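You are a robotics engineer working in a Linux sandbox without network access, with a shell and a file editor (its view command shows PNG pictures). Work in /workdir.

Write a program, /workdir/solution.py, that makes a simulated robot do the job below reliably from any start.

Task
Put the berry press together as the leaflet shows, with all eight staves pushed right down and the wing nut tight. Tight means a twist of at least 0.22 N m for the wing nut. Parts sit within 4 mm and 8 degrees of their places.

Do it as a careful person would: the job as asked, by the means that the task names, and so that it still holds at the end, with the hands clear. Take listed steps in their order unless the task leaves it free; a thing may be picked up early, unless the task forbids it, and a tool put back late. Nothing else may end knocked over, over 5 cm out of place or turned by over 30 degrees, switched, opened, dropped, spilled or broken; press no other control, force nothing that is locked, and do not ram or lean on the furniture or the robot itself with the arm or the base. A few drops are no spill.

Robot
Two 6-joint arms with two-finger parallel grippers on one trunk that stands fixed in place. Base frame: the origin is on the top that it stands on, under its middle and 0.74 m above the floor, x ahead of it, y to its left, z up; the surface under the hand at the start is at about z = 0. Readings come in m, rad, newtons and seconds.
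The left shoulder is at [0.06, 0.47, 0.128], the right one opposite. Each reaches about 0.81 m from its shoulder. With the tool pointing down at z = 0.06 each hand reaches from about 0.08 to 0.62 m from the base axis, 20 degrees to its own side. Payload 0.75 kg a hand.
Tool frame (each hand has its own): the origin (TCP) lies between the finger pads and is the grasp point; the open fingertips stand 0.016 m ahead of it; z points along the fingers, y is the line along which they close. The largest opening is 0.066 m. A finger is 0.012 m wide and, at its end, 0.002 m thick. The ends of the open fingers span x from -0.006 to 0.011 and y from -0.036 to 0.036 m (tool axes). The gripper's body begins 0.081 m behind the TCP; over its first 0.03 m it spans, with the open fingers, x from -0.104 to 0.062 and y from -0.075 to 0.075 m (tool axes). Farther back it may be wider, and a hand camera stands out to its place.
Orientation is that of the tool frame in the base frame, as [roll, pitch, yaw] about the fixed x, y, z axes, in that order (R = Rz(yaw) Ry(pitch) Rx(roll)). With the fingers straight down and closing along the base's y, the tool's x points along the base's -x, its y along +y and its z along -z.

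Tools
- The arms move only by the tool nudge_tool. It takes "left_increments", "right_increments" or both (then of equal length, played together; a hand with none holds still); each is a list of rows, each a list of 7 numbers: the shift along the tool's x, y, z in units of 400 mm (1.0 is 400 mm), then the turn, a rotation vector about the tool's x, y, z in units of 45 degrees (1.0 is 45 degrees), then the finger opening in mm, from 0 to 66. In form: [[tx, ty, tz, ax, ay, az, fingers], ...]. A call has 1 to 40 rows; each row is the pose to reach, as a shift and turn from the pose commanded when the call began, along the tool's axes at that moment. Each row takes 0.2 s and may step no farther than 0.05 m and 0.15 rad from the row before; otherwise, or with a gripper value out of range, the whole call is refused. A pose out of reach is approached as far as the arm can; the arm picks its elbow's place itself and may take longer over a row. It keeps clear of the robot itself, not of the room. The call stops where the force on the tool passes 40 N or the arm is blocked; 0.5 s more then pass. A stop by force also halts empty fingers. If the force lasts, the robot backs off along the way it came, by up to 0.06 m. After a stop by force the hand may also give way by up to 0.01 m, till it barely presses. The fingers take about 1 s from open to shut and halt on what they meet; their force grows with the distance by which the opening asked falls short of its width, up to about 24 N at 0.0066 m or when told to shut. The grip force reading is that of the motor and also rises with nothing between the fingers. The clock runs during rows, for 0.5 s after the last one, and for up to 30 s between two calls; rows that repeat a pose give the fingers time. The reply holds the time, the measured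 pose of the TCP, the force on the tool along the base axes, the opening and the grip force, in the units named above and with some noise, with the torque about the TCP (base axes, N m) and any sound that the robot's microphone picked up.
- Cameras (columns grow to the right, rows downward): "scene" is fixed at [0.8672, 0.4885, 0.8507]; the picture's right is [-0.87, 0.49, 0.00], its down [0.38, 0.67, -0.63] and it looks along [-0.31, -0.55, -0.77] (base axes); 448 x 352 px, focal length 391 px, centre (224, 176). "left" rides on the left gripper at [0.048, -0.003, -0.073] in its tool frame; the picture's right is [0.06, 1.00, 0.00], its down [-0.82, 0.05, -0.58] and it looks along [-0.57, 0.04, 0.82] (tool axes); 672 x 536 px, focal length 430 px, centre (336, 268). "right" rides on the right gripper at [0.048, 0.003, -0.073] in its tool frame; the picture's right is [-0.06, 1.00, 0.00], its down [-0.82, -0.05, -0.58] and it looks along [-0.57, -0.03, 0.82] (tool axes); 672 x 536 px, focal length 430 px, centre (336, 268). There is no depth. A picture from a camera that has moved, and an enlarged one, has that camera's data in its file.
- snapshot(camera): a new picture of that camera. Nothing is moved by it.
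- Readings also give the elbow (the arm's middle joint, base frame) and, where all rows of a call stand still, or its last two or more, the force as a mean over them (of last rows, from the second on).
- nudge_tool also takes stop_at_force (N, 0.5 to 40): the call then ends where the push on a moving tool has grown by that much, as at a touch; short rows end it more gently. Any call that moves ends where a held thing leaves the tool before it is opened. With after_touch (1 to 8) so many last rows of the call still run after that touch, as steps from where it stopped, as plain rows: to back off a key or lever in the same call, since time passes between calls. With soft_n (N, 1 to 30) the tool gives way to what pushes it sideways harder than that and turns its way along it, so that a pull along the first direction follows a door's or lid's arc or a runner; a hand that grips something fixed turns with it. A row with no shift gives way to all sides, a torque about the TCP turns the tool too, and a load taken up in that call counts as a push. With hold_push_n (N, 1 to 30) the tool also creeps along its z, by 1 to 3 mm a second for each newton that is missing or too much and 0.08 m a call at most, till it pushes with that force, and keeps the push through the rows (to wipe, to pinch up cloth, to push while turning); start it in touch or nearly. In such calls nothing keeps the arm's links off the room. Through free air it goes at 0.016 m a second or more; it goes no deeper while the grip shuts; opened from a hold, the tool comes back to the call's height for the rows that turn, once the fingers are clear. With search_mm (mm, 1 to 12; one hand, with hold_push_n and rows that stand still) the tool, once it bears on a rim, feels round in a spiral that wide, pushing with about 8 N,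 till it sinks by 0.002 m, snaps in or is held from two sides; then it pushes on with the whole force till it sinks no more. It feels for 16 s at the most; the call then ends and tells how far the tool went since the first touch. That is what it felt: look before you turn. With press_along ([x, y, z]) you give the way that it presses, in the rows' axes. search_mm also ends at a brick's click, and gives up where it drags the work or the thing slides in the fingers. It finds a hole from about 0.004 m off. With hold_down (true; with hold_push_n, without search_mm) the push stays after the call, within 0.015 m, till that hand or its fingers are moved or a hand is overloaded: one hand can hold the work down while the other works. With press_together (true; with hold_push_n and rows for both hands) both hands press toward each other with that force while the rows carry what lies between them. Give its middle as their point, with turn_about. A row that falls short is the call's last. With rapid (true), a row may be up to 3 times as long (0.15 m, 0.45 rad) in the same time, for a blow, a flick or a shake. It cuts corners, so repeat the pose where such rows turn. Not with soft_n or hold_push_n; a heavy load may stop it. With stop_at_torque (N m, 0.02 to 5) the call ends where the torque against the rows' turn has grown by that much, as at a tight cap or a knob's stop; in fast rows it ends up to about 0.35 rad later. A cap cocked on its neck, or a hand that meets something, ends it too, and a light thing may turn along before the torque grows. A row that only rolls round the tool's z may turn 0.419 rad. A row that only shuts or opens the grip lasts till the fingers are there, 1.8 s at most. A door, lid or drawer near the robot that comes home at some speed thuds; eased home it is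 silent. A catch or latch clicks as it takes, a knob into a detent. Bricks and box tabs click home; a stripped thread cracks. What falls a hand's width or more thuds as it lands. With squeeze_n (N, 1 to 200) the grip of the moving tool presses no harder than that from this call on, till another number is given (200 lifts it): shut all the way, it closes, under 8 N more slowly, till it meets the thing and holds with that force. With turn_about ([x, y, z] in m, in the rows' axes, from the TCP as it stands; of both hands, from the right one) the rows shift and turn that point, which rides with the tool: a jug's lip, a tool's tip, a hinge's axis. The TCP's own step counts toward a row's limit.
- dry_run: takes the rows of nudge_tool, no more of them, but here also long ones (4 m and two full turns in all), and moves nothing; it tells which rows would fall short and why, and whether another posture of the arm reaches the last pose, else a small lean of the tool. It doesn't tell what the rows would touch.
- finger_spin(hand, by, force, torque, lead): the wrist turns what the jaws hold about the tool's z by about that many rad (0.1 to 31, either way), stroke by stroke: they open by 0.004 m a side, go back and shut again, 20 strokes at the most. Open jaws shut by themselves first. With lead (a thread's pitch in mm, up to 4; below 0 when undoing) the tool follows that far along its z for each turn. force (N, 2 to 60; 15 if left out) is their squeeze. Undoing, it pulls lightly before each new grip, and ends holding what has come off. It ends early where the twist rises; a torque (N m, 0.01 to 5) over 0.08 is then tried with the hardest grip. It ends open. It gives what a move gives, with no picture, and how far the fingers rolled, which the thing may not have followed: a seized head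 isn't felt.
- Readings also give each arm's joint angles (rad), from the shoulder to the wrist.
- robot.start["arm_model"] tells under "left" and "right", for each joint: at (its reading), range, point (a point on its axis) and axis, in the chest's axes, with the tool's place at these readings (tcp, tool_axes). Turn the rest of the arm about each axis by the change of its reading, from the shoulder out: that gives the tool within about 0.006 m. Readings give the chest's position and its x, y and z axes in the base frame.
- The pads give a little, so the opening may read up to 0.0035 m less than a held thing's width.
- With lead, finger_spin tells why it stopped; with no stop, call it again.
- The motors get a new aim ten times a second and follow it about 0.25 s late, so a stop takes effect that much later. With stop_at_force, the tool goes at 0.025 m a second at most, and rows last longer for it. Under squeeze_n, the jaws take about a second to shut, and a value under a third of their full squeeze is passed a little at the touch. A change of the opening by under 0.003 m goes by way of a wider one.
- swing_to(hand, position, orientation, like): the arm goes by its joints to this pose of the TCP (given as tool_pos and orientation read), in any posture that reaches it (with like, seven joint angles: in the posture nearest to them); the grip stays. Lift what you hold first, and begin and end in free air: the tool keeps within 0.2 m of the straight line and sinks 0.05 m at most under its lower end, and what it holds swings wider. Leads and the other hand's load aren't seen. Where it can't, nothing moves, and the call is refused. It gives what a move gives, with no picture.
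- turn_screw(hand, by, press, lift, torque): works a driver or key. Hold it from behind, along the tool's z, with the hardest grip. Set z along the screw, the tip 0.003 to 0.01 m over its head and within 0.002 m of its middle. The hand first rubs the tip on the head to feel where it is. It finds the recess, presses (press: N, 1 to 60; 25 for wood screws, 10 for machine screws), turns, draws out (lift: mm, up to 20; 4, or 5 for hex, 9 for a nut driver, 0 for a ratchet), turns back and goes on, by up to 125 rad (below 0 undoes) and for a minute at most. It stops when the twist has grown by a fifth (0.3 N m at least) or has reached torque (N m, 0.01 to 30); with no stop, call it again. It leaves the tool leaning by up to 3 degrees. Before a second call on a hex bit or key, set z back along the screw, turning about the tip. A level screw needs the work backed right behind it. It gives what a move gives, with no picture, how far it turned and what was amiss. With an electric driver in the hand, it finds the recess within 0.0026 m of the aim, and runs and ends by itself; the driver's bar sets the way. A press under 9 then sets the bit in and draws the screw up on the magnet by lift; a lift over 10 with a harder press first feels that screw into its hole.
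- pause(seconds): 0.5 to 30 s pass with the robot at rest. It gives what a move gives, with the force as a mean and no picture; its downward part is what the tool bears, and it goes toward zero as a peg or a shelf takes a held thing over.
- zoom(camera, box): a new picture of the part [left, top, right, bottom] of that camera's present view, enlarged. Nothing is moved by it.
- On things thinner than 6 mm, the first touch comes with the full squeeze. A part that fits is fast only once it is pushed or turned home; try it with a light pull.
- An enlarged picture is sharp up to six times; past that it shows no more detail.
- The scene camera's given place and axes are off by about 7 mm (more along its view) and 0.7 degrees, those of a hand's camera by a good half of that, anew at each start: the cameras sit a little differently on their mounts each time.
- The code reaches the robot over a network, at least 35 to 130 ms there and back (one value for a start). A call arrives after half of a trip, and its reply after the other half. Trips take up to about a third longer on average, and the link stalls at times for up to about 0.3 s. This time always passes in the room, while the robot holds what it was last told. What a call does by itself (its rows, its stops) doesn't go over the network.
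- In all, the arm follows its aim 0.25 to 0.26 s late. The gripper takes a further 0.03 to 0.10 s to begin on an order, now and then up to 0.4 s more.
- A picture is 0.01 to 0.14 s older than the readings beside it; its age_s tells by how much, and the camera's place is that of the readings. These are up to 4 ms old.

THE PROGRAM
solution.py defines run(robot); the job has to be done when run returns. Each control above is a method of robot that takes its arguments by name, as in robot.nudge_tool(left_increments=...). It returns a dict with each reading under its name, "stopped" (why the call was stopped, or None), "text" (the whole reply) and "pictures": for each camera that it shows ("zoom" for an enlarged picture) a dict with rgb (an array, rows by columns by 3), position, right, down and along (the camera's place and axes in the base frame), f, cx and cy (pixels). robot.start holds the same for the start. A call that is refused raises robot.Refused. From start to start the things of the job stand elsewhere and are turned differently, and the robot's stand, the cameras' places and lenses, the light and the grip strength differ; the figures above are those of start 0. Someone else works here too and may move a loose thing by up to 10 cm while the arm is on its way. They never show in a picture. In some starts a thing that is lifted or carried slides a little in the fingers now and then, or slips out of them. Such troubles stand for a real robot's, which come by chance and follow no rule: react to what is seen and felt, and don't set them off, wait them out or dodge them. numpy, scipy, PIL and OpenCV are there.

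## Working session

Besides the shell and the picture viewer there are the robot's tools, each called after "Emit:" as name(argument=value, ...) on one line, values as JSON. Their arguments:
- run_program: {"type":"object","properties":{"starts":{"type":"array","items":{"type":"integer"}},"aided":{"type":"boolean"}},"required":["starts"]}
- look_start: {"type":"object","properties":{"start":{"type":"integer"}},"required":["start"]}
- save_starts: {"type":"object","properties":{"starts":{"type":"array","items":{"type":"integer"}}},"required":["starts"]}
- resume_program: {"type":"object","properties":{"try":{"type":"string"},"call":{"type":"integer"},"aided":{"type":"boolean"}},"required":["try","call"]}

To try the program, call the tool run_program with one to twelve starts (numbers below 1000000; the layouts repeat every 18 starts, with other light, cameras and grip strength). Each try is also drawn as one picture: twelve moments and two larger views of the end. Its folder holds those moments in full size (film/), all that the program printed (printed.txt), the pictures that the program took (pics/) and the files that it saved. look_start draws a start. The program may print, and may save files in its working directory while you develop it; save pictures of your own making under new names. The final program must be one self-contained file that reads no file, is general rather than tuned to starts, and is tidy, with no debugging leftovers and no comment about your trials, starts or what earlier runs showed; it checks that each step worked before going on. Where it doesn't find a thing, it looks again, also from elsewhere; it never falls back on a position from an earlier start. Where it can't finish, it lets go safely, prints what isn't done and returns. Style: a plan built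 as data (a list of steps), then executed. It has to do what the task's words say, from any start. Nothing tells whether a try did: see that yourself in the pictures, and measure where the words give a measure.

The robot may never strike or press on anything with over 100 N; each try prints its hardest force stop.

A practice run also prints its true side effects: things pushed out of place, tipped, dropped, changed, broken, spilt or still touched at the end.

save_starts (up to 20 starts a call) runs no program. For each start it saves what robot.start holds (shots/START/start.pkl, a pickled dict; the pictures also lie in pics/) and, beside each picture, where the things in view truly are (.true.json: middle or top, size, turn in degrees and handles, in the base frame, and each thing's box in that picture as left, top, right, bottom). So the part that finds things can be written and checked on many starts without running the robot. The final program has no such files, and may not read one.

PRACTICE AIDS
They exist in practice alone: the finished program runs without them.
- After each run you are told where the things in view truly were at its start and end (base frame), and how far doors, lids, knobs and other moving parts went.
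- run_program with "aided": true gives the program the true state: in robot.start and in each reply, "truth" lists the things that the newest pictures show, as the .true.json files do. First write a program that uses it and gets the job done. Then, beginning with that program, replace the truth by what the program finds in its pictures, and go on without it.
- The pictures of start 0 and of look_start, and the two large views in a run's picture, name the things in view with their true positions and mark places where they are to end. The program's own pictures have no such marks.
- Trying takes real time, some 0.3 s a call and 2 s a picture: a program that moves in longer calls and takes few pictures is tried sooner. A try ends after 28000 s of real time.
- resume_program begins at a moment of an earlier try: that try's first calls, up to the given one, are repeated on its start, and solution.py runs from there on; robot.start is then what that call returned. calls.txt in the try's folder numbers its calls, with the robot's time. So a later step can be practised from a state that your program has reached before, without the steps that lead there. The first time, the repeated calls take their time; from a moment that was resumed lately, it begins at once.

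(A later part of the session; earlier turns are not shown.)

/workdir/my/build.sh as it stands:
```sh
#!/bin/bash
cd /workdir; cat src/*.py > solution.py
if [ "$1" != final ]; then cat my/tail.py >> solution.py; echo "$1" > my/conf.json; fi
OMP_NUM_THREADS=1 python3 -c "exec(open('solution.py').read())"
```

```bash
cd /workdir; cat src/k_*.py src/l_*.py
```

```text
# ---------------------------------------------------------------- putting the press together

WORKING_REACH = 0.475
MOST_SLANT = {CAGE: 4 * DEG, TUBE: 4 * DEG, NUT: 4 * DEG, PLATE: 31 * DEG, BLOCK: 31 * DEG, COLLAR: 31 * DEG}


@dataclass(eq=False)
class Seat:
    """Where a part belongs: a pose in the frame of the pan or the cage."""
    kind: Kind
    base: Kind
    local: np.ndarray
    entry: float              # how high above its seat it meets the mouth that it has to go into or over
    play: float               # how far off the middle it may then be
    thing: Thing = None


def on_spindle(kind, bottom, play, yaw=0.0):
    return Seat(kind, PAN, shift(z=bottom + kind.height(UPRIGHT)) @ turn(EZ, yaw), SPINDLE_TOP - bottom, play)


def in_slot(number):
    return Seat(STAVE, CAGE, turn(EZ, number * np.pi / 4) @ shift(SLOT_RADIUS, 0, 10 * MM), 60 * MM, 0.8 * MM)


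def to_segment(points, a, b):
    """How far points lie from the way from a to b, seen from above."""
    points, way = (points - a)[..., :2], (b - a)[:2]
    return np.linalg.norm(points - np.clip(points @ way / (way @ way + 1e-9), 0, 1)[..., None] * way, axis=-1)


class Assembly(Handling):
    def __init__(self, robot):
        super().__init__(robot)
        self.pan, self.cage = self.all(PAN)[0], self.all(CAGE)[0]
        self.helper, self.builder = self.arms
        self.site = self.meeting = None

    def loose(self, kind=None):
        return [t for t in self.things if not t.fitted and t is not self.pan and kind in (None, t.kind)]

    def survey(self):
        """Finds the parts, and learns how each hand truly stands."""
        self.find_board()
        for arm in self.arms:
            self.rest(arm)
        self.discover(self.mosaic(self.cells()), self.scene, self.cells(), self.things)
        staves = [t.position for t in self.all(STAVE) if t.found]
        if not staves or not self.pan.found:
            self.search([self.pan, self.all(STAVE)[0]])
            staves = [t.position for t in self.all(STAVE) if t.found]
        self.helper, self.builder = sorted(self.arms, key=lambda arm: norm(arm.shoulder - np.mean(staves, 0)))
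        for arm, place in ((self.helper, np.mean(staves, 0)), (self.builder, self.pan.position + 0.1 * self.builder.side * EY)):
            view = self.inspect(arm, place * [1, 1, 0], landmarks=5)
            if view:
                self.discover(view, arm.camera, self.cells(place, 0.2), self.things)
            self.rest(arm)
        self.search(self.things)

    # ---- room to work

    def standing(self, thing):
        """What a hand has to mind as it gets a thing, the arms aside."""
        return self.obstacles(thing, *self.arms)

    def hinders(self, kind, points, site):
        """Whether a thing with these points would be in the way of the pan, or of a hand beside the press."""
        start, spout = self.pan.position, self.pan.pose[:3, :3] @ [0, -0.09, 0]
        for offset, radius, height in ((0 * spout, PAN_RADIUS + 10 * MM, 0), (spout, 35 * MM, 32 * MM)):
            way = to_segment(points, start + offset, site + offset)
            nearing = way < to_segment(points, start + offset, start + offset) - 2 * MM
            if ((way < radius) & nearing & (points[:, 2] > height)).any():
                return True
        return kind is not CAGE and norm((points.mean(0) - site)[:2]) < 0.15

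    def is_gettable(self, thing, obstacles):
        return any(next(free_grasps(arm, thing, obstacles, lambda grasp: release_pose(thing.kind, grasp.held) is not None), None)
                   for arm in self.arms)

    def choose_site(self):
        """A place on the board where the builder reaches all round the press, and what must be moved beforehand."""
        options = []
        for x, y in itertools.product(np.arange(-0.09, 0.091, 0.015), np.arange(-0.33, 0.331, 0.015)):
            site = apply(self.board.pose, [x, y, BOARD_TOP])
            if 0.36 < norm((site - self.builder.shoulder)[:2]) < WORKING_REACH:
                blockers = [t for t in self.loose() if self.hinders(t.kind, apply(t.pose, t.shape.corners), site)]
                cost = 0.5 * norm(site - self.pan.position) + 0.12 * len(blockers) + 1.5 * max(0, 0.22 - abs(site[1]))
                options.append((cost, site, blockers))
        for _, self.site, blockers in sorted(options, key=lambda option: option[0])[:60:3]:
            for thing in self.loose():
                later = Obstacles(self.bodies([thing, self.pan, self.cage, *self.arms]) + [(PRESS, shift(*self.site))], self.board.pose)
                if thing.kind not in (STAVE, CAGE) and thing not in blockers and not self.is_gettable(thing, later):
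                    blockers.append(thing)
            if all(self.free_spots(thing, self.builder) for thing in blockers):
                return sorted(blockers, key=lambda thing: -thing.shape.radius)
        raise Trouble("there is no room to work in")

    def free_spots(self, thing, taker):
        """Level places [(cost, point)] with room round them; the best are where the taker reaches from straight above."""
        radius = {CAGE: 66 * MM, TUBE: 13 * MM}.get(thing.kind, thing.shape.radius)
        grid = np.array([[x, y, 0] for x in np.arange(-0.42, 0.14, 0.015) for y in np.arange(-0.52, 0.53, 0.015)])
        spots = apply(self.board.pose, grid[np.abs(grid[:, 1]) + 0.6 * radius < 0.53])
        reaches = np.linalg.norm((spots - taker.shoulder)[:, :2], axis=1)
        outside = beyond_board(self.board.pose, spots)
        others = self.standing(thing).points
        gaps = KDTree(others[:, :2]).query(spots[:, :2])[0] - radius
        tall = KDTree(others[others[:, 2] > 0.08, :2]).query(spots[:, :2])[0]
        usable = (reaches > 0.17 + radius) & (reaches < 0.68) & ((outside > radius + 0.01) | (outside < -0.5 * radius - 0.012))
        costs = (0.5 * np.linalg.norm(spots - thing.position, axis=1) + 0.3 * np.linalg.norm(spots - self.site, axis=1)
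                 + 4 * np.maximum(0, 0.055 - gaps) + 3 * np.maximum(0, 0.13 - tall) + 3 * np.maximum(0, 0.33 - reaches)
                 + 2 * np.maximum(0, reaches - 0.54) + 0.4 * (reaches > 0.572))
        ring = np.c_[circle(radius + 6 * MM, 12), np.full(12, 0.05)]
        return [(costs[k], spots[k] + EZ * self.level(spots[k])) for k in np.argsort(costs)
                if usable[k] and gaps[k] > 18 * MM and not self.hinders(thing.kind, spots[k] + ring, self.site)]

    def table_plan(self, arm, thing, held, width, spots):
        """The best (cost, pose) in which an arm that holds a thing like this can let go of it at one of the spots."""
        way, obstacles, near = release_pose(thing.kind, held), self.standing(thing), []
        if way is None:
            return None
        reach = 0.6 + HAND * norm((way @ held)[:2, 2])
        for cost, p in spots:
            if len(near) < 14 and norm((p - arm.shoulder)[:2]) < reach - 0.025 and all(norm(p - n) > 25 * MM for _, n in near):
                near.append((cost, p))

        def fits(goal, bodies):
            return (obstacles.gap(bodies) > 9 * MM and obstacles.gap([(thing.shape, goal)]) > 12 * MM
                    and obstacles.height(bodies) > 0 and not self.hinders(thing.kind, apply(goal, thing.shape.corners), self.site))

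        goals = [(3 * cost, shift(*p + EZ * (thing.kind.height(way) + 3 * MM)) @ turn(EZ, yaw) @ way)
                 for cost, p in near for yaw in np.arange(24) * 15 * DEG]
        return best_goal(arm, held, width + 14 * MM, goals, (0, 0.042), fits)

    def set_aside(self, arm, taker):
        """Puts what an arm holds on the table, for the taker."""
        thing = arm.held
        plan = self.table_plan(arm, thing, inv(thing.local), arm.hold.width, self.free_spots(thing, taker))
        if plan is None:
            raise Trouble(f"there is no place to put the {thing.kind.name} down")
        self.put_down(arm, plan[1])

    def relay(self, thing, taker):
        """Moves a thing towards where the taker gets it from straight above, the right way up and out of the way."""
        spots, options = self.free_spots(thing, taker), []
        for arm in self.arms:
            tried = set()

            def style(grasp):
                return round(slant(thing.kind, grasp.held) / (15 * DEG)), grasp.held[2, 0] > 0

            for grasp in free_grasps(arm, thing, self.standing(thing),
                                     lambda g: style(g) not in tried and release_pose(thing.kind, g.held) is not None):
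                tried.add(style(grasp))
                plan = self.table_plan(arm, thing, grasp.held, grasp.pinch.width, spots)
                if plan:
                    options.append((plan[0] + 0.5 * grasp.cost, arm, grasp))
        if not options:
            raise Trouble(f"neither hand can get at the {thing.kind.name}")
        _, arm, grasp = min(options, key=lambda option: option[0])
        self.make_way(arm)
        self.pick(arm, thing, grasp)
        self.set_aside(arm, taker)

    def spindle_grasp(self, place, roll):
        """The most upright pose in which the builder can hold the spindle of a pan that stands at a place."""
        arm = self.builder
        for pitch in np.arange(20, 80, 2) * DEG:
            axes = turn(EZ, heading_of(place - arm.shoulder)) @ turn(EY, -pitch) @ pose(axes=DOWN) @ turn(EZ, roll)
            T = shift(*place) @ tool_at(SPINDLE, axes[:3, 2], axes[:3, 1])
            if arm.joints_for(T, 0.05) is not None:
                return T
        raise Trouble("the pan is out of reach")

    def bring_pan(self):
        """Clears the way, and slides the pan by its spindle to where the builder can work on it."""
        arm = self.builder
        self.search(self.things)
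        for thing in self.choose_site():
            self.relay(thing, arm)
        self.make_way(arm)
        arm.opening = 45 * MM
        T = self.spindle_grasp(self.pan.position, 0)
        self.travel(arm, T @ shift(z=-STAND_OFF), T[:3, 2])
        self.sight(arm, self.pan)
        T = self.spindle_grasp(self.pan.position, 0)
        arm.follow(arm.line(arm.pose_at(arm.goal), T) + [arm.must_reach(T)])
        arm.set_opening(0)
        if arm.width < 6 * MM:
            raise Trouble("the fingers missed the spindle")
        grip, lead = apply(inv(arm.pose), self.pan.position + SPINDLE.centre), np.zeros(3)
        place = self.pan.position.copy()
        for _ in range(4):
            way = np.linspace(place, self.site + lead, 3 + int(norm(self.site - place) / (8 * MM)))[1:]
            goals = [arm.must_reach(self.spindle_grasp(p, 0)) for p in way]
            arm.follow(goals + goals[-1:], free=False)
            short = (self.site - apply(arm.pose, grip)) * [1, 1, 0]
            place, lead = self.site + lead, lead + 0.8 * short
            if norm(short) < 10 * MM:
                break
        arm.relax()
        stands = pose([*apply(arm.pose, grip)[:2], BOARD_TOP], self.pan.pose)
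        arm.set_opening(45 * MM)
        self.withdraw(arm, -0.07 * arm.pose[:3, 2])
        self.pan.put(stands, spread_of(np.array([4, 4, 0.3]) * MM, np.array([0.3, 0.3, 15]) * DEG))
        self.pan.found = False
        self.search([self.pan])

    def pan_is_near(self):
        if self.pan.found and norm((self.pan.position - self.builder.shoulder)[:2]) < WORKING_REACH + 0.015:
            self.site = self.pan.position.copy()
            return True
        return False

    # ---- getting a part into the builder's hand

    def base_of(self, seat):
        return self.all(seat.base)[0]

    def seat_plan(self, seat, thing, held, width):
        """The best of the seat's equal poses for a thing held like this, and how far above it the hand must let go."""
        base, obstacles = self.base_of(seat).pose, self.standing(thing)
        top = SPINDLE_TOP - PAN_FLOOR + 5 * MM if seat.kind is CAGE else seat.entry
        for drop in (0, 4 * MM, 8 * MM, 12 * MM)[:4 if seat.kind in (TUBE, CAGE) else 1]:
            goals = [(0, moved(base @ seat.local @ like, drop * EZ)) for like in seat.kind.likes()]
            goals = [(cost, goal) for cost, goal in goals if (goal @ held)[2, 2] < -0.7]
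            plan = best_goal(self.builder, held, width + 7 * MM, goals, (0, top + 25 * MM - drop),
                             lambda _, bodies: obstacles.gap(bodies) > 1.2 * MM)
            if plan:
                return inv(base) @ moved(plan[1], -drop * EZ), drop
        return None

    def direct_grasp(self, seat, thing):
        upright = free_grasps(self.builder, thing, self.standing(thing), lambda g: slant(thing.kind, g.held) < MOST_SLANT[thing.kind])
        return next((g for g in itertools.islice(upright, 30) if self.seat_plan(seat, thing, g.held, g.pinch.width)), None)

    def fetch(self, seat):
        """Gets a part for the seat into the builder's hand, by way of the table if it must."""
        self.search(self.loose(seat.kind))
        thing = min(self.loose(seat.kind), key=lambda t: norm(t.position - self.builder.shoulder))
        for _ in range(4):
            grasp = self.direct_grasp(seat, thing)
            if grasp:
                self.make_way(self.builder)
                return self.pick(self.builder, thing, grasp)
            self.relay(thing, self.builder)
        raise Trouble(f"the {thing.kind.name} cannot be taken the right way")

    def meeting_poses(self, held, taken):
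        """Poses for a stave between the hands, its free end towards the builder: the last one used, then others."""
        across = -self.builder.side
        for x, y, z in itertools.product(np.arange(0.38, 0.59, 0.04), np.arange(-0.04, 0.13, 0.04), (0.12, 0.16, 0.2)):
            for heading, tilt in itertools.product(np.array([45, 65, 85]) * DEG, np.array([40, 50]) * DEG):
                along = np.array([np.cos(heading) * np.sin(tilt), across * np.sin(heading) * np.sin(tilt), -np.cos(tilt)])
                level = unit(cross(along, EZ))
                side = unit(cross(held[:3, 2], taken[:3, 2]))
                axes = np.c_[along, level, cross(along, level)] @ np.array([taken[:3, 2], side, cross(taken[:3, 2], side)])
                for roll in (0, 0.35, -0.35):
                    for flip in (0, np.pi):
                        T = pose([x, across * y, z], rot(along * (roll + flip)) @ axes)
                        if (T @ held)[2, 2] < -0.4:
                            yield T

    def meeting_plan(self, stave, held):
        """Where the helper can hold a stave out, and the builder's pose on its free end."""
        end = -int(np.sign(apply(held, FINGER_TIP * EZ)[2]))
        takes = [tool_at(STAVE_ENDS[end], -end * EZ, sign * EX) for sign in (1, -1)]
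        options = []
        for T in self.meeting_poses(held, takes[0]):
            given = self.helper.joints_for(T @ held, 0.15)
            for taken in takes if given is not None else ():
                joints = [given] + [self.builder.joints_for(T @ taken @ shift(z=-back), 0.15) for back in (0, STAND_OFF)]
                if all(q is not None for q in joints):
                    strain = sum(0.4 * abs(q[3]) + 3 * max(0, 0.55 - q[4]) + 0.1 * abs(q[5]) + 3 * max(0, 0.8 - q[2]) for q in joints)
                    familiar = 0 if self.meeting is None else 5 * norm(T[:3, 3] - self.meeting)
                    options.append((strain + 5 * T[2, 3] + familiar, T, taken, joints))
        room = self.standing(stave)
        for _, T, taken, joints in sorted(options, key=lambda option: option[0])[:400]:
            giver, *takers = [arm.bodies(q, 40 * MM) for arm, q in zip((self.helper, self.builder, self.builder), joints)]
            if all(min(room.gap(bodies), room.height(bodies)) > 22 * MM for bodies in (giver, *takers)):
                if Obstacles(giver, room.board).gap(takers[0]) > 14 * MM:
                    return T, taken, STAVE_ENDS[end]
        return None

    def fetch_stave(self):
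        """The helper picks a stave up and holds it out, and the builder takes it by its end."""
        giver, taker = self.helper, self.builder
        if not giver.held:
            if not any(t.found for t in self.loose(STAVE)):
                self.search(self.loose(STAVE)[:1])
            stave = min((t for t in self.loose(STAVE) if t.found), key=lambda t: norm(t.position - giver.shoulder))
            grasps = free_grasps(giver, stave, self.standing(stave), lambda g: g.held[2, 0] * g.pinch.centre[2] < 0)
            grasp = next((g for g in itertools.islice(grasps, 6) if self.meeting_plan(stave, g.held)), None)
            if grasp is None:
                self.relay(stave, giver)
                raise Trouble("a stave had to be moved first")
            self.pick(giver, stave, grasp)
        stave = giver.held
        plan = self.meeting_plan(stave, inv(stave.local))
        if plan is None:
            self.set_aside(giver, giver)
            raise Trouble("the stave cannot be handed over as it is held")
        T, taken, spot = plan
        self.meeting = T[:3, 3]
        self.travel(giver, T @ inv(stave.local))
        self.see_held(self.look(giver, landmarks=0), giver)
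        taker.opening = 30 * MM
        self.travel(taker, stave.pose @ taken @ shift(z=-STAND_OFF), (stave.pose @ taken)[:3, 2])
        if not self.see(taker.snapshot(), taker.camera, stave):
            raise Trouble("the builder does not see the stave that is held out")
        T = stave.pose @ taken
        near = T @ shift(z=-0.45 * STAND_OFF)
        taker.follow(taker.line(taker.pose_at(taker.goal), near, 12 * MM) + taker.line(near, T, 6 * MM) + [taker.must_reach(T)])
        self.shut_on(taker, stave, spot)
        giver.held = None
        giver.set_opening(46 * MM)
        self.withdraw(giver, -0.06 * giver.pose[:3, 2])

    # ---- fitting a part

    def see_press(self, view, camera):
        """Learns where the press stands; False if it is not where it was."""
        return sum(self.see(view, camera, thing) for thing in (self.pan, self.cage) if thing is self.pan or thing.fitted) > 0

    def line_up(self, seat, local, rise):
        """Brings the held part to hover straight above its seat."""
        arm, thing, base = self.builder, self.builder.held, self.base_of(seat)
        for _ in range(4):
            view = arm.snapshot()
            if not self.see_press(view, arm.camera):
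                raise Trouble("the press is not where it was")
            self.see_held(view, arm)
            T = moved(base.pose @ local @ inv(thing.local), rise * EZ)
            foot = apply(inv(arm.pose), thing.position - EZ * thing.kind.height(UPRIGHT))
            miss = arm.miss(T, foot, EZ)
            arm.settle(T, -EZ, foot, seat.play)
            if miss < 2 * seat.play:
                return

    def lower(self, distance, pace):
        """Carries on downward; returns how far the hand fell short."""
        arm = self.builder
        height, goals = arm.position[2], arm.onward(-distance * EZ, pace)
        arm.follow(goals + goals[-1:], free=False)
        self.check_hold(arm)
        return arm.position[2] - height + distance

    def rise_of(self, seat, thing):
        return thing.position[2] - (self.base_of(seat).pose @ seat.local)[2, 3]

    def enter(self, seat, local):
        """Gets the held part into its mouth, lining it up anew whenever it catches."""
        arm, thing = self.builder, self.builder.held
        for _ in range(4):
            self.line_up(seat, local, seat.entry + 6 * MM)
            self.lower(self.rise_of(seat, thing) - seat.entry + 10 * MM, 3 * MM)
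            if self.rise_of(seat, thing) < seat.entry - 4 * MM:
                return
            self.withdraw(arm, 22 * MM * EZ)
        raise Trouble(f"the {thing.kind.name} does not go in")

    def fit_part(self, seat):
        arm = self.builder
        if not arm.held:
            self.fetch_stave() if seat.kind is STAVE else self.fetch(seat)
        thing, base = arm.held, self.base_of(seat)
        plan = self.seat_plan(seat, thing, inv(thing.local), arm.hold.width)
        if plan is None:
            self.set_aside(arm, self.helper if seat.kind is STAVE else arm)
            raise Trouble(f"the {thing.kind.name} cannot be fitted as it is held")
        local, drop = plan

        def above(rise):
            return moved(base.pose @ local @ inv(thing.local), rise * EZ)

        if seat.kind is CAGE:
            self.travel(arm, above(SPINDLE_TOP - PAN_FLOOR + 12 * MM))
            arm.follow(arm.line(arm.pose_at(arm.goal), above(seat.entry + 20 * MM), 15 * MM))
        else:
            self.travel(arm, above(seat.entry + 13 * MM))
        self.enter(seat, local)
        if seat.kind is NUT:
            return self.screw_down(seat)
        self.lower(self.rise_of(seat, thing) - drop + 3 * MM, 7 * MM)
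        seat.thing = thing
        self.let_go(arm, 7 * MM, base)
        thing.put(base.pose @ local, spread_of(np.array([1.2, 1.2, 3]) * MM, np.array([1.5, 1.5, 3]) * DEG), base)
        thing.fitted = True
        self.withdraw(arm, EZ * max(0.045, SPINDLE_TOP + 0.045 - arm.position[2] if seat.kind is not STAVE else 0))

    def misfit(self, seat):
        """How far a fitted part lies from its seat, as a distance and an angle."""
        local = inv(seat.local) @ seat.thing.local
        angle = min(norm(rotvec(local @ like)) for like in seat.kind.likes(120))
        return norm(local[:3, 3]), angle

    def is_seated(self, seat):
        if seat.thing is None:
            return False
        arm, thing = self.builder, seat.thing
        view = arm.snapshot()
        self.see_press(view, arm.camera)
        seen = self.see(view, arm.camera, thing)
        distance, angle = self.misfit(seat)
        print(seat.kind.name, seen, (inv(seat.local) @ seat.thing.local)[:3, 3] / MM, angle / DEG)
        return True

    def screw_down(self, seat):
        raise SystemExit


# ---------------------------------------------------------------- the plan

@dataclass
class Step:
    name: str
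    do: Callable
    worked: Callable
    arguments: tuple = ()


def make_plan():
    seats = [("the cage", Seat(CAGE, PAN, shift(z=PAN_FLOOR + 30 * MM), 10 * MM, 1 * MM))]
    seats += [(f"stave {number + 1}", in_slot(number)) for number in range(8)]
    seats += [("the drain tube", on_spindle(TUBE, PAN_FLOOR, 0.8 * MM)),
              ("the pressing plate", on_spindle(PLATE, PAN_FLOOR + 50 * MM, 0.7 * MM)),
              ("the lower block", on_spindle(BLOCK, PAN_FLOOR + 84 * MM, 0.5 * MM)),
              ("the upper block", on_spindle(BLOCK, PAN_FLOOR + 100 * MM, 0.5 * MM, np.pi / 2)),
              ("the thrust collar", on_spindle(COLLAR, PAN_FLOOR + 116 * MM, 0.7 * MM)),
              ("the wing nut", on_spindle(NUT, PAN_FLOOR + 126 * MM, 0.4 * MM))]
    return [Step("find the parts", Assembly.survey, lambda job: all(thing.found for thing in job.things)),
            Step("bring the pan within reach", Assembly.bring_pan, Assembly.pan_is_near),
            *[Step(f"fit {name}", Assembly.fit_part, Assembly.is_seated, (seat,)) for name, seat in seats]]


def carry_out(job, step, tries=4):
    for _ in range(tries):
        try:
            step.do(job, *step.arguments)
            if step.worked(job, *step.arguments):
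                return True
        except Trouble as trouble:
            print(f"{step.name}: {trouble}")
    return False


def run(robot):
    job, plan = Assembly(robot), make_plan()
    for step in plan:
        if not carry_out(job, step):
            return
```

```bash
cd /workdir; cat src/f_*.py; cat my/mock.py; cat my/mont.py; cat my/top.py
```

```text
# ---------------------------------------------------------------- finding things anywhere in a picture

CELL = 0.115


def beyond_board(board, points):
    """How far points lie outside the board's outline (below 0 inside it)."""
    return (np.abs(apply(inv(board), points)[..., :2]) - BOARD_SIZE / 2).max(-1)


def tints(rgb):
    """Lightness, redness and yellowness."""
    return np.log(np.asarray(rgb, np.float32) + 10) @ np.float32([[0.5, 1, 0], [0.5, -1, 1], [0, 0, -1]])


def board_tint(view, board):
    grid = np.stack(np.meshgrid(*[np.linspace(-0.5, 0.5, 70) * size for size in BOARD_SIZE], BOARD_TOP), -1)
    pixels = view.project(apply(board, grid.reshape(-1, 3)))
    u, v = pixels[view.shows(pixels)].round().astype(int).T
    return np.median(tints(view.rgb[v, u]), 0) if len(u) > 30 else tints([210, 160, 100])


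def likeness(kind, rgb, reference):
    """How well colours suit a kind of thing, from 0 to 1; a glare says little either way."""
    middle, leeway = np.float32(kind.tint)
    suit = np.exp(-0.5 * (((tints(rgb) - reference - middle) / leeway) ** 2).sum(-1))
    return np.maximum(suit, 0.5 * (np.asarray(rgb)[..., :2].min(-1) > 245))


def face_pixels(view, shape, T, count=50):
    """Pixels that lie well within a shape's picture."""
    inner = np.vstack([piece.mean(0) + share * (piece - piece.mean(0)) for piece in shape.pieces for share in (0.6, 0.8)])
    return view.project(apply(T, inner[np.random.default_rng(0).permutation(len(inner))[:count]]))


def mouth_pixel(view, shape, T):
    """Where a view looks into the shape's bore, or None."""
    facing = unit(view.eye - T[:3, 3]) @ T[:3, 2]
    if shape.mouths and abs(facing) > 0.25:
        return view.project(apply(T, [EZ * shape.mouths[int(facing > 0)]]))
    return None


def dark_spots(view, scale):
    """How much each pixel lies in a dark patch of about a bore's size, from 0 to 1."""
    light = cv2.GaussianBlur(tints(view.rgb)[..., 0], (0, 0), 1.2 * MM * scale)
    wide, near = (np.ones((int(size * scale) | 1,) * 2, np.uint8) for size in (20 * MM, 8 * MM))
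    return np.clip(cv2.dilate(cv2.morphologyEx(light, cv2.MORPH_BLACKHAT, wide), near) / 0.6, 0, 1)


def outline_of(view, shape, T):
    return cv2.convexHull(np.clip(view.project(apply(T, shape.corners)), -9999, 9999).astype(np.float32))


def lying_ways(kind, board, place):
    """Groups of ways in which a kind of thing may be turned at a place: flat, or leaning off the board's edge."""
    ways = [(np.eye(4), rest) for rest in kind.rests]
    local = apply(inv(board), place)
    for k in range(2):
        if abs(abs(local[k]) - BOARD_SIZE[k] / 2) < CELL / 2 + 0.02:
            ways += [(turn(cross(EZ, board[:3, k]) * np.sign(local[k]), lean), kind.rests[0]) for lean in kind.leans]
    for tilt, rest in ways:
        if rest is UPRIGHT:
            span = 2 * np.pi / (kind.fold * kind.twins) if kind.fold else 0.1
        else:
            span = np.pi if kind.flips else 2 * np.pi
        yield [tilt @ turn(EZ, yaw) @ rest for yaw in np.arange(0, span - 0.01, 9 * DEG)]


def candidates_in_cell(view, kinds, board, place, reference):
    """The best matches [(merit, kind, pose)] of the kinds' outlines and colours in one square of the table."""
    square = place + np.c_[centred(CELL, CELL), np.zeros(4)]
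    if ((square - view.eye) @ view.camera[:3, 2]).min() < 0.05 or not view.shows(view.project([*square, place])).any():
        return
    scale = view.f / ((place - view.eye) @ view.camera[:3, 2])
    shrink = max(1, round(1.3 * MM * scale))
    border = int(max(kind.shape.radius + norm(kind.shape.middle) for kind in kinds) * scale / shrink) + 25
    near = view.part(view.project(square), border * shrink, shrink)
    if near is None:
        return
    corners = np.clip(near.project(square), 0, [near.width - 1, near.height - 1]).astype(int)
    low, size = corners.min(0), np.ptp(corners, axis=0) + 1

    def windows(maps):
        padded = np.pad(maps, [(0, 0)] * (maps.ndim - 2) + [(border, border)] * 2)
        return np.lib.stride_tricks.sliding_window_view(padded, size[::-1], (-2, -1))

    def starts(pixels):
        return tuple((low + border + np.round(pixels - near.project(place)).astype(int).clip(-border, border)).T[::-1])

    def merits(kind, T, suits):
        _, pixels, normals, _ = visible_edges(near, kind.shape, T, most=int(60 + 1500 * kind.shape.radius), clipped=False)
        (v, u), bins = starts(pixels), direction_bins(normals)
        main = np.abs(normals @ np.linalg.eigh(normals.T @ normals)[1][:, 1]) > 0.85
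        a, b = (edges[bins[g], v[g], u[g]].sum(0, np.int16) / np.float32(128 * max(g.sum(), 8)) for g in (main, ~main))
        merit = (0.6 * np.minimum(a, b) + 0.2 * (a + b)) * (0.4 + suits[starts(face_pixels(near, kind.shape, T, 16))].mean(0))
        mouth = mouth_pixel(near, kind.shape, T)
        return merit * (0.75 if mouth is None else 0.3 + 0.7 * dark[starts(mouth)][0])

    edges = near.edge_maps(2).astype(np.int16)
    edges = windows(edges - edges.sum(0, np.int16) // (2 * BINS))
    dark = windows(dark_spots(near, scale / shrink))
    for kind in kinds:
        suits = likeness(kind, cv2.blur(near.rgb, (3, 3)), reference).astype(np.float32) * ~near.mask
        if cv2.blur(suits, (9, 9)).max() < 0.25:
            continue
        suits = windows(suits)
        for ways in lying_ways(kind, board, place):
            poses = [pose(place + EZ * kind.height(way), way) for way in ways]
            every = np.array([merits(kind, T, suits) for T in poses])
            best = every.max(0)
            for v, u in np.argwhere((best == cv2.dilate(best, np.ones((15, 15), np.uint8))) & (best > 0.14)):
                T = moved(poses[every[:, v, u].argmax()], near.on_level(low + [u, v], place[2]) - place)
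                yield float(best[v, u]), kind, T


def shared(outline, other):
    """The share of a convex outline's area that another covers."""
    return cv2.intersectConvexConvex(outline, other)[0] / max(cv2.contourArea(outline), 1)


def covered(view, bodies):
    """The view with the bodies' outlines masked."""
    mask = view.mask.astype(np.uint8)
    for shape, T in bodies:
        for corners in shape.pieces:
            points = apply(T, corners)
            if ((points - view.eye) @ view.camera[:3, 2]).min() > 5 * MM:
                cv2.fillConvexPoly(mask, cv2.convexHull(view.project(points).round().astype(np.int32)), 1)
    grown = cv2.dilate(mask, np.ones((5, 5), np.uint8)) > 0
    return View(view.rgb, view.f, view.centre, view.camera, grown)


def best_twin(view, kind, T, others):
    """Of the turns in which a thing looks much the same, the one that matches best."""
    near = view.part(view.project(apply(T, kind.shape.corners)), 30)

    def score(twin):
        _, pixels, normals, _ = visible_edges(near, kind.shape, twin, others)
        gaps, strengths = near.edges_across(pixels, normals, 3)
        return np.mean(strengths * np.exp(-0.5 * (gaps / 2) ** 2))

    return max((T @ turn(EZ, 2 * np.pi * k / (kind.fold * kind.twins)) for k in range(kind.twins)), key=score)


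def colour_score(view, kind, T, reference):
    """How well the colours in a thing's picture, and the darkness of its bore, suit it: from 0.3 to 1."""
    pixels = face_pixels(view, kind.shape, T)
    near = view.part(pixels, 40)
    u, v = pixels[view.shows(pixels)].round().astype(int).T
    if near is None or not len(u):
        return 0.3
    score = min(1, 0.45 + 1.5 * np.percentile(likeness(kind, view.rgb[v, u], reference), 60))
    mouth = mouth_pixel(near, kind.shape, T)
    if mouth is not None and near.shows(mouth)[0]:
        u, v = mouth[0].round().astype(int)
        score *= min(1, 0.65 + 0.7 * dark_spots(near, view.f / norm(T[:3, 3] - view.eye))[v, u])
    return float(score)


def refined(view, kind, T, board, others, reference):
    """A rough match made exact: (score, kind, pose)."""
    leaning = kind.leans and abs(beyond_board(board, T[:3, 3])) < kind.shape.radius + 0.01
    tilt = (7 if leaning else 0.7) * DEG
    spread = spread_of(3 * MM, np.array([tilt, tilt, 5 * DEG]))
    match = fit(view, [(kind.shape, T)], T[:3, 3], spread, others)
    if kind.twins > 1 and match.score > 0.3:
        T = best_twin(view, kind, nudged(T, match.step), others)
        match = fit(view, [(kind.shape, T)], T[:3, 3], spread / 2, others)
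    T = nudged(T, match.step)
    whole = len(visible_edges(view, kind.shape, T, clipped=False)[0])
    return match.score * min(1, match.count / (0.6 * whole + 1)) * colour_score(view, kind, T, reference), kind, T


def spot(view, wanted, board, places, others):
    """Matches [(score, kind, pose)] for the wanted things {kind: number}, the best first."""
    reference = board_tint(view, board)
    rough = sorted((c for place in places for c in candidates_in_cell(view, list(wanted), board, place, reference)),
                   key=lambda c: -c[0])
    matches = []
    for kind, number in wanted.items():
        sites = []
        for T in (c[2] for c in rough if c[1] is kind):
            site = next((s for s in sites if norm(T[:3, 3] - s[0][:3, 3]) < max(20 * MM, 0.5 * kind.shape.radius)), None)
            if site is None and len(sites) < number + (2 if kind.twins > 1 else 4):
                sites.append([T])
            elif site and all(norm(np.abs(T[2, :3]) - np.abs(other[2, :3])) > 0.15 for other in site):
                site.append(T)
        for site in sites:
            best = refined(view, kind, site[0], board, others, reference)
            for T in site[1:4]:
                if best[0] < 0.7:
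                    best = max(best, refined(view, kind, T, board, others, reference), key=lambda m: m[0])
            matches.append(best)
    return sorted(matches, key=lambda m: -m[0])
from vis import *
import traceback
cams=pickle.load(open('cams.pkl','rb'))
NAME={PAN:'press pan',CAGE:'stave cage',STAVE:'oak stave',TUBE:'drain tube',PLATE:'pressing plate',BLOCK:'pressing block',COLLAR:'thrust collar',NUT:'wing nut'}
class Mock:
    class Refused(Exception): pass
    def __init__(s,d): s.start=d; s.calls=0; s.rows=0
def mcall(a,control,**k):
    a.robot.calls+=1; rows=k.get(a.name+'_increments',[]); a.robot.rows+=len(rows)
    a.q=a.goal.copy(); a.width=a.opening if a.opening>0 else (a.hold.width if a.held else a.expect)
    return dict(stopped=None)
Arm.call=mcall
Arm.snapshot=lambda a:None
World.look=lambda *a,**k:None
World.see=lambda *a,**k:1.0
def msearch(w,things):
    for t in things: t.found=True
Handling.search=msearch
_so=Handling.shut_on
def so(w,arm,thing,spot): arm.expect=spot.width; return _so(w,arm,thing,spot)
Handling.shut_on=so
Assembly.is_seated=lambda *a:True
def sd(w,seat): seat.thing=w.builder.held; w.let_go(w.builder,7*MM,w.pan)
Assembly.screw_down=sd
LOG=[]
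_pick=Handling.pick
def pk(w,arm,thing,g):
    if thing.kind is not STAVE or g.cost>.3: LOG.append('%s:%s(t%.0f s%.0f)'%(arm.name[0].upper(),thing.kind.name.split()[-1],angle_between((thing.pose@g.tool)[:3,2],-EZ)/DEG,slant(thing.kind,g.held)/DEG))
    return _pick(w,arm,thing,g)
Handling.pick=pk
_pd=Handling.put_down
def pd(w,arm,goal): LOG.append('->%.2f,%.2f'%tuple(goal[:2,3])); return _pd(w,arm,goal)
Handling.put_down=pd
def make(st):
    d=pickle.load(open(f'/workdir/shots/{st}/start.pkl','rb')); job=Assembly(Mock(d)); F=cams[st][1]; T=truths(st)
    job.find_board(); b=job.board.pose; board=pose([*apply(F,[.0557,-.2465,0])[:2],0],F)
    job.leaflet=board@inv(b)@job.leaflet; job.board.put(board,np.zeros((6,6)))
    
    det=pickle.load(open(f'/tmp/det{st}.pkl','rb'))
    for kind in KIT:
        for thing,t in zip(job.all(kind),T[NAME[kind]]):
            c=np.array(t['centre'])
            if kind is PAN: P=pan_pose(t)
            elif kind is STAVE: P=pose([*c[:2],.0195],board@X_UP)
            else:
                m=[m for m in det if m[1]==kind.name and norm(m[2][:3,3]-c)<.025]
                R=max(m,key=lambda m:m[0])[2] if m else np.eye(4) if kind is not PLATE else turn(EX,.26)
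                P=pose(c-R[:3,:3]@kind.shape.middle,R)
            thing.put(P,spread_of(1*MM,2*DEG)); thing.found=thing.seen=True; job.ground(thing)
    for a in job.arms: a.expect=.0118
    return job
if __name__=='__main__':
  for st in map(int,sys.argv[1:]):
    LOG.clear(); t0=time.time(); job=make(st)
    try:
        for a in job.arms: job.rest(a)
        for step in make_plan()[1:]:
            step.do(job,*step.arguments)
            if not step.arguments: job.pan_is_near(); LOG.append('SITE %s'%job.site[:2].round(2))
        LOG.append('OK')
    except Trouble as e: LOG.append('FAIL %s: %s %s'%(step.name,e,[f.name for f in traceback.extract_tb(e.__traceback__)][1:]))
    print(st,'%.0fs %d calls %d rows'%(time.time()-t0,job.robot.calls,job.robot.rows),' '.join(LOG),flush=True)
import cv2,sys,numpy as np
def mont(files,out,cols=3,w=None):
    ims=[cv2.imread(f) if isinstance(f,str) else f for f in files]
    if w: ims=[cv2.resize(i,(w,int(round(i.shape[0]*w/i.shape[1]))),interpolation=cv2.INTER_AREA if w<i.shape[1] else cv2.INTER_CUBIC) for i in ims]
    H=max(i.shape[0] for i in ims);W=max(i.shape[1] for i in ims)
    rows=(len(ims)+cols-1)//cols
    M=np.zeros((rows*H,cols*W,3),np.uint8)
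    for k,i in enumerate(ims):
        M[k//cols*H:k//cols*H+i.shape[0],k%cols*W:k%cols*W+i.shape[1]]=i
    cv2.imwrite(out,M)
if __name__=='__main__':
    mont(sys.argv[4:],sys.argv[1],int(sys.argv[2]),int(sys.argv[3]) or None)
from mock import *
COL={PAN:(0,0,220),CAGE:(120,120,120),STAVE:(60,100,160),TUBE:(200,100,0),PLATE:(0,170,255),BLOCK:(30,40,120),COLLAR:(0,200,200),NUT:(0,0,0)}
def draw(job,S=420,spots=()):
    im=np.full((int(.75*S),int(1.15*S),3),255,np.uint8)
    P=lambda p:np.round(np.stack([(.52-np.asarray(p)[...,1])*S,(.78-np.asarray(p)[...,0])*S],-1)).astype(np.int32)
    cv2.fillConvexPoly(im,cv2.convexHull(P(apply(job.board.pose,BOARD.corners))),(200,230,250))
    cv2.fillConvexPoly(im,cv2.convexHull(P(apply(job.leaflet,LEAFLET.corners))),(220,220,220))
    for a in job.arms:
        for r in(.1,.475,.58,.72): cv2.circle(im,P(a.shoulder).tolist(),int(r*S),(150,200,150),1)
    for t in job.things:
        for pc in t.shape.pieces: cv2.fillConvexPoly(im,cv2.convexHull(P(apply(t.pose,pc))),COL[t.kind])
    if job.site is not None: cv2.circle(im,P(job.site).tolist(),int(.077*S),(0,0,255),1)
    for c,p in spots: cv2.circle(im,P(p).tolist(),2,(0,160,0),-1)
    return im
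if __name__=='__main__':
    ims=[]
    for st in range(18):
        job=make(st); job.site=job.choose_site()[0]; im=draw(job,400); cv2.putText(im,str(st),(5,20),0,.7,(255,0,255),2); ims.append(im)
    ims+=[ims[0]*0]*2
    cv2.imwrite('a.png',np.vstack([np.hstack(ims[k:k+4]) for k in range(0,20,4)]))
```

View /workdir/start0/pics/000_scene.png

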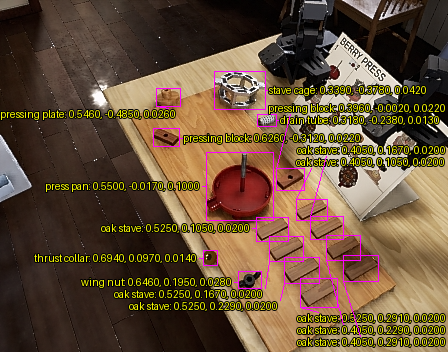

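```bash
cd /workdir; my/build.sh '{"until":5}'
```

```text
(no output)
```

Emit:
run_program(starts=[0,3])

```text
start 0: the program ran to its end; ended at 94 s after 34 calls; force stops 0; side effects: none; picture: runs/012_start0/film.png
truly, at the start (base frame, m): press pan middle [0.55, -0.017, 0.1], turned 92.0 degrees; stave cage middle [0.339, -0.378, 0.042], turned -24.0 degrees; oak stave middle [0.525, 0.105, 0.02], turned -160.0 degrees; oak stave middle [0.525, 0.167, 0.02], turned -160.0 degrees; oak stave middle [0.525, 0.229, 0.02], turned -160.0 degrees; oak stave middle [0.525, 0.291, 0.02], turned -160.0 degrees; oak stave middle [0.405, 0.105, 0.02], turned -160.0 degrees; oak stave middle [0.405, 0.167, 0.02], turned -160.0 degrees; oak stave middle [0.405, 0.229, 0.02], turned -160.0 degrees; oak stave middle [0.405, 0.291, 0.02], turned -160.0 degrees; drain tube middle [0.318, -0.238, 0.013], turned 88.0 degrees; pressing plate middle [0.546, -0.485, 0.026], turned -39.0 degrees; pressing block middle [0.626, -0.312, 0.022], turned 121.0 degrees; pressing block middle [0.396, -0.002, 0.022], turned -174.0 degrees; thrust collar middle [0.694, 0.097, 0.014], turned -91.0 degrees; wing nut middle [0.646, 0.195, 0.028], turned -179.0 degrees
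truly, at the end (base frame, m): press pan middle [0.55, -0.017, 0.1], turned 92.0 degrees; stave cage middle [0.339, -0.378, 0.042], turned -24.0 degrees; oak stave middle [0.525, 0.105, 0.02], turned -160.0 degrees; oak stave middle [0.525, 0.167, 0.02], turned -160.0 degrees; oak stave middle [0.525, 0.229, 0.02], turned -160.0 degrees; oak stave middle [0.525, 0.291, 0.02], turned -160.0 degrees; oak stave middle [0.405, 0.105, 0.02], turned -160.0 degrees; oak stave middle [0.405, 0.167, 0.02], turned -160.0 degrees; oak stave middle [0.405, 0.229, 0.02], turned -160.0 degrees; oak stave middle [0.405, 0.291, 0.02], turned -160.0 degrees; drain tube middle [0.318, -0.238, 0.013], turned 88.0 degrees; pressing plate middle [0.546, -0.485, 0.026], turned -39.0 degrees; pressing block middle [0.626, -0.312, 0.022], turned 121.0 degrees; pressing block middle [0.396, -0.002, 0.022], turned -174.0 degrees; thrust collar middle [0.694, 0.097, 0.014], turned -91.0 degrees; wing nut middle [0.646, 0.195, 0.028], turned -179.0 degrees
bring the pan within reach: the pan is not where it was
bring the pan within reach: the pan is not where it was
bring the pan within reach: the pan is not where it was
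bring the pan within reach: the pan is not where it was
GAVE UP at bring the pan within reach
calls 34 sim 94 s real 170 s cpu 74 s

start 3: the program ran to its end; ended at 167 s after 68 calls; force stops 0; side effects: none; picture: runs/012_start3/film.png
truly, at the start (base frame, m): press pan middle [0.489, -0.051, 0.1], turned 92.0 degrees; stave cage middle [0.479, -0.31, 0.044], turned 92.0 degrees; oak stave middle [0.513, 0.104, 0.02], turned 6.0 degrees; oak stave middle [0.512, 0.166, 0.02], turned 6.0 degrees; oak stave middle [0.51, 0.228, 0.02], turned 6.0 degrees; oak stave middle [0.509, 0.29, 0.02], turned 6.0 degrees; oak stave middle [0.393, 0.101, 0.02], turned 6.0 degrees; oak stave middle [0.392, 0.163, 0.02], turned 6.0 degrees; oak stave middle [0.39, 0.225, 0.02], turned 6.0 degrees; oak stave middle [0.389, 0.287, 0.02], turned 6.0 degrees; drain tube middle [0.605, -0.437, 0.039], turned -178.0 degrees; pressing plate middle [0.413, -0.491, 0.025], turned -35.0 degrees; pressing block middle [0.609, -0.277, 0.022], turned 8.0 degrees; pressing block middle [0.534, -0.48, 0.015], turned 4.0 degrees; thrust collar middle [0.631, 0.273, 0.019], turned -23.0 degrees; wing nut middle [0.606, 0.197, 0.028], turned 92.0 degrees
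truly, at the end (base frame, m): press pan middle [0.469, -0.214, 0.1], turned 115.0 degrees; stave cage middle [0.459, -0.219, 0.074], turned 114.0 degrees; oak stave middle [0.513, 0.104, 0.02], turned 27.0 degrees; oak stave middle [0.512, 0.166, 0.02], turned 27.0 degrees; oak stave middle [0.51, 0.228, 0.02], turned 27.0 degrees; oak stave middle [0.509, 0.29, 0.02], turned 27.0 degrees; oak stave middle [0.393, 0.101, 0.02], turned 27.0 degrees; oak stave middle [0.392, 0.163, 0.02], turned 27.0 degrees; oak stave middle [0.39, 0.225, 0.02], turned 27.0 degrees; oak stave middle [0.389, 0.287, 0.02], turned 27.0 degrees; drain tube middle [0.605, -0.437, 0.039], turned -178.0 degrees; pressing plate middle [0.413, -0.491, 0.025], turned -35.0 degrees; pressing block middle [0.609, -0.277, 0.022], turned 8.0 degrees; pressing block middle [0.534, -0.48, 0.015], turned 4.0 degrees; thrust collar middle [0.631, 0.273, 0.019], turned -23.0 degrees; wing nut middle [0.606, 0.197, 0.028], turned 92.0 degrees
cage 0.7197381788910224 [-0.21 -0.06  1.6 ] 1.1820883753699474
fit stave 1: the stave is not where it was
fit stave 1: the stave is not where it was
fit stave 1: the stave is not where it was
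fit stave 1: the stave is not where it was
GAVE UP at fit stave 1
calls 68 sim 167 s real 279 s cpu 78 s
```

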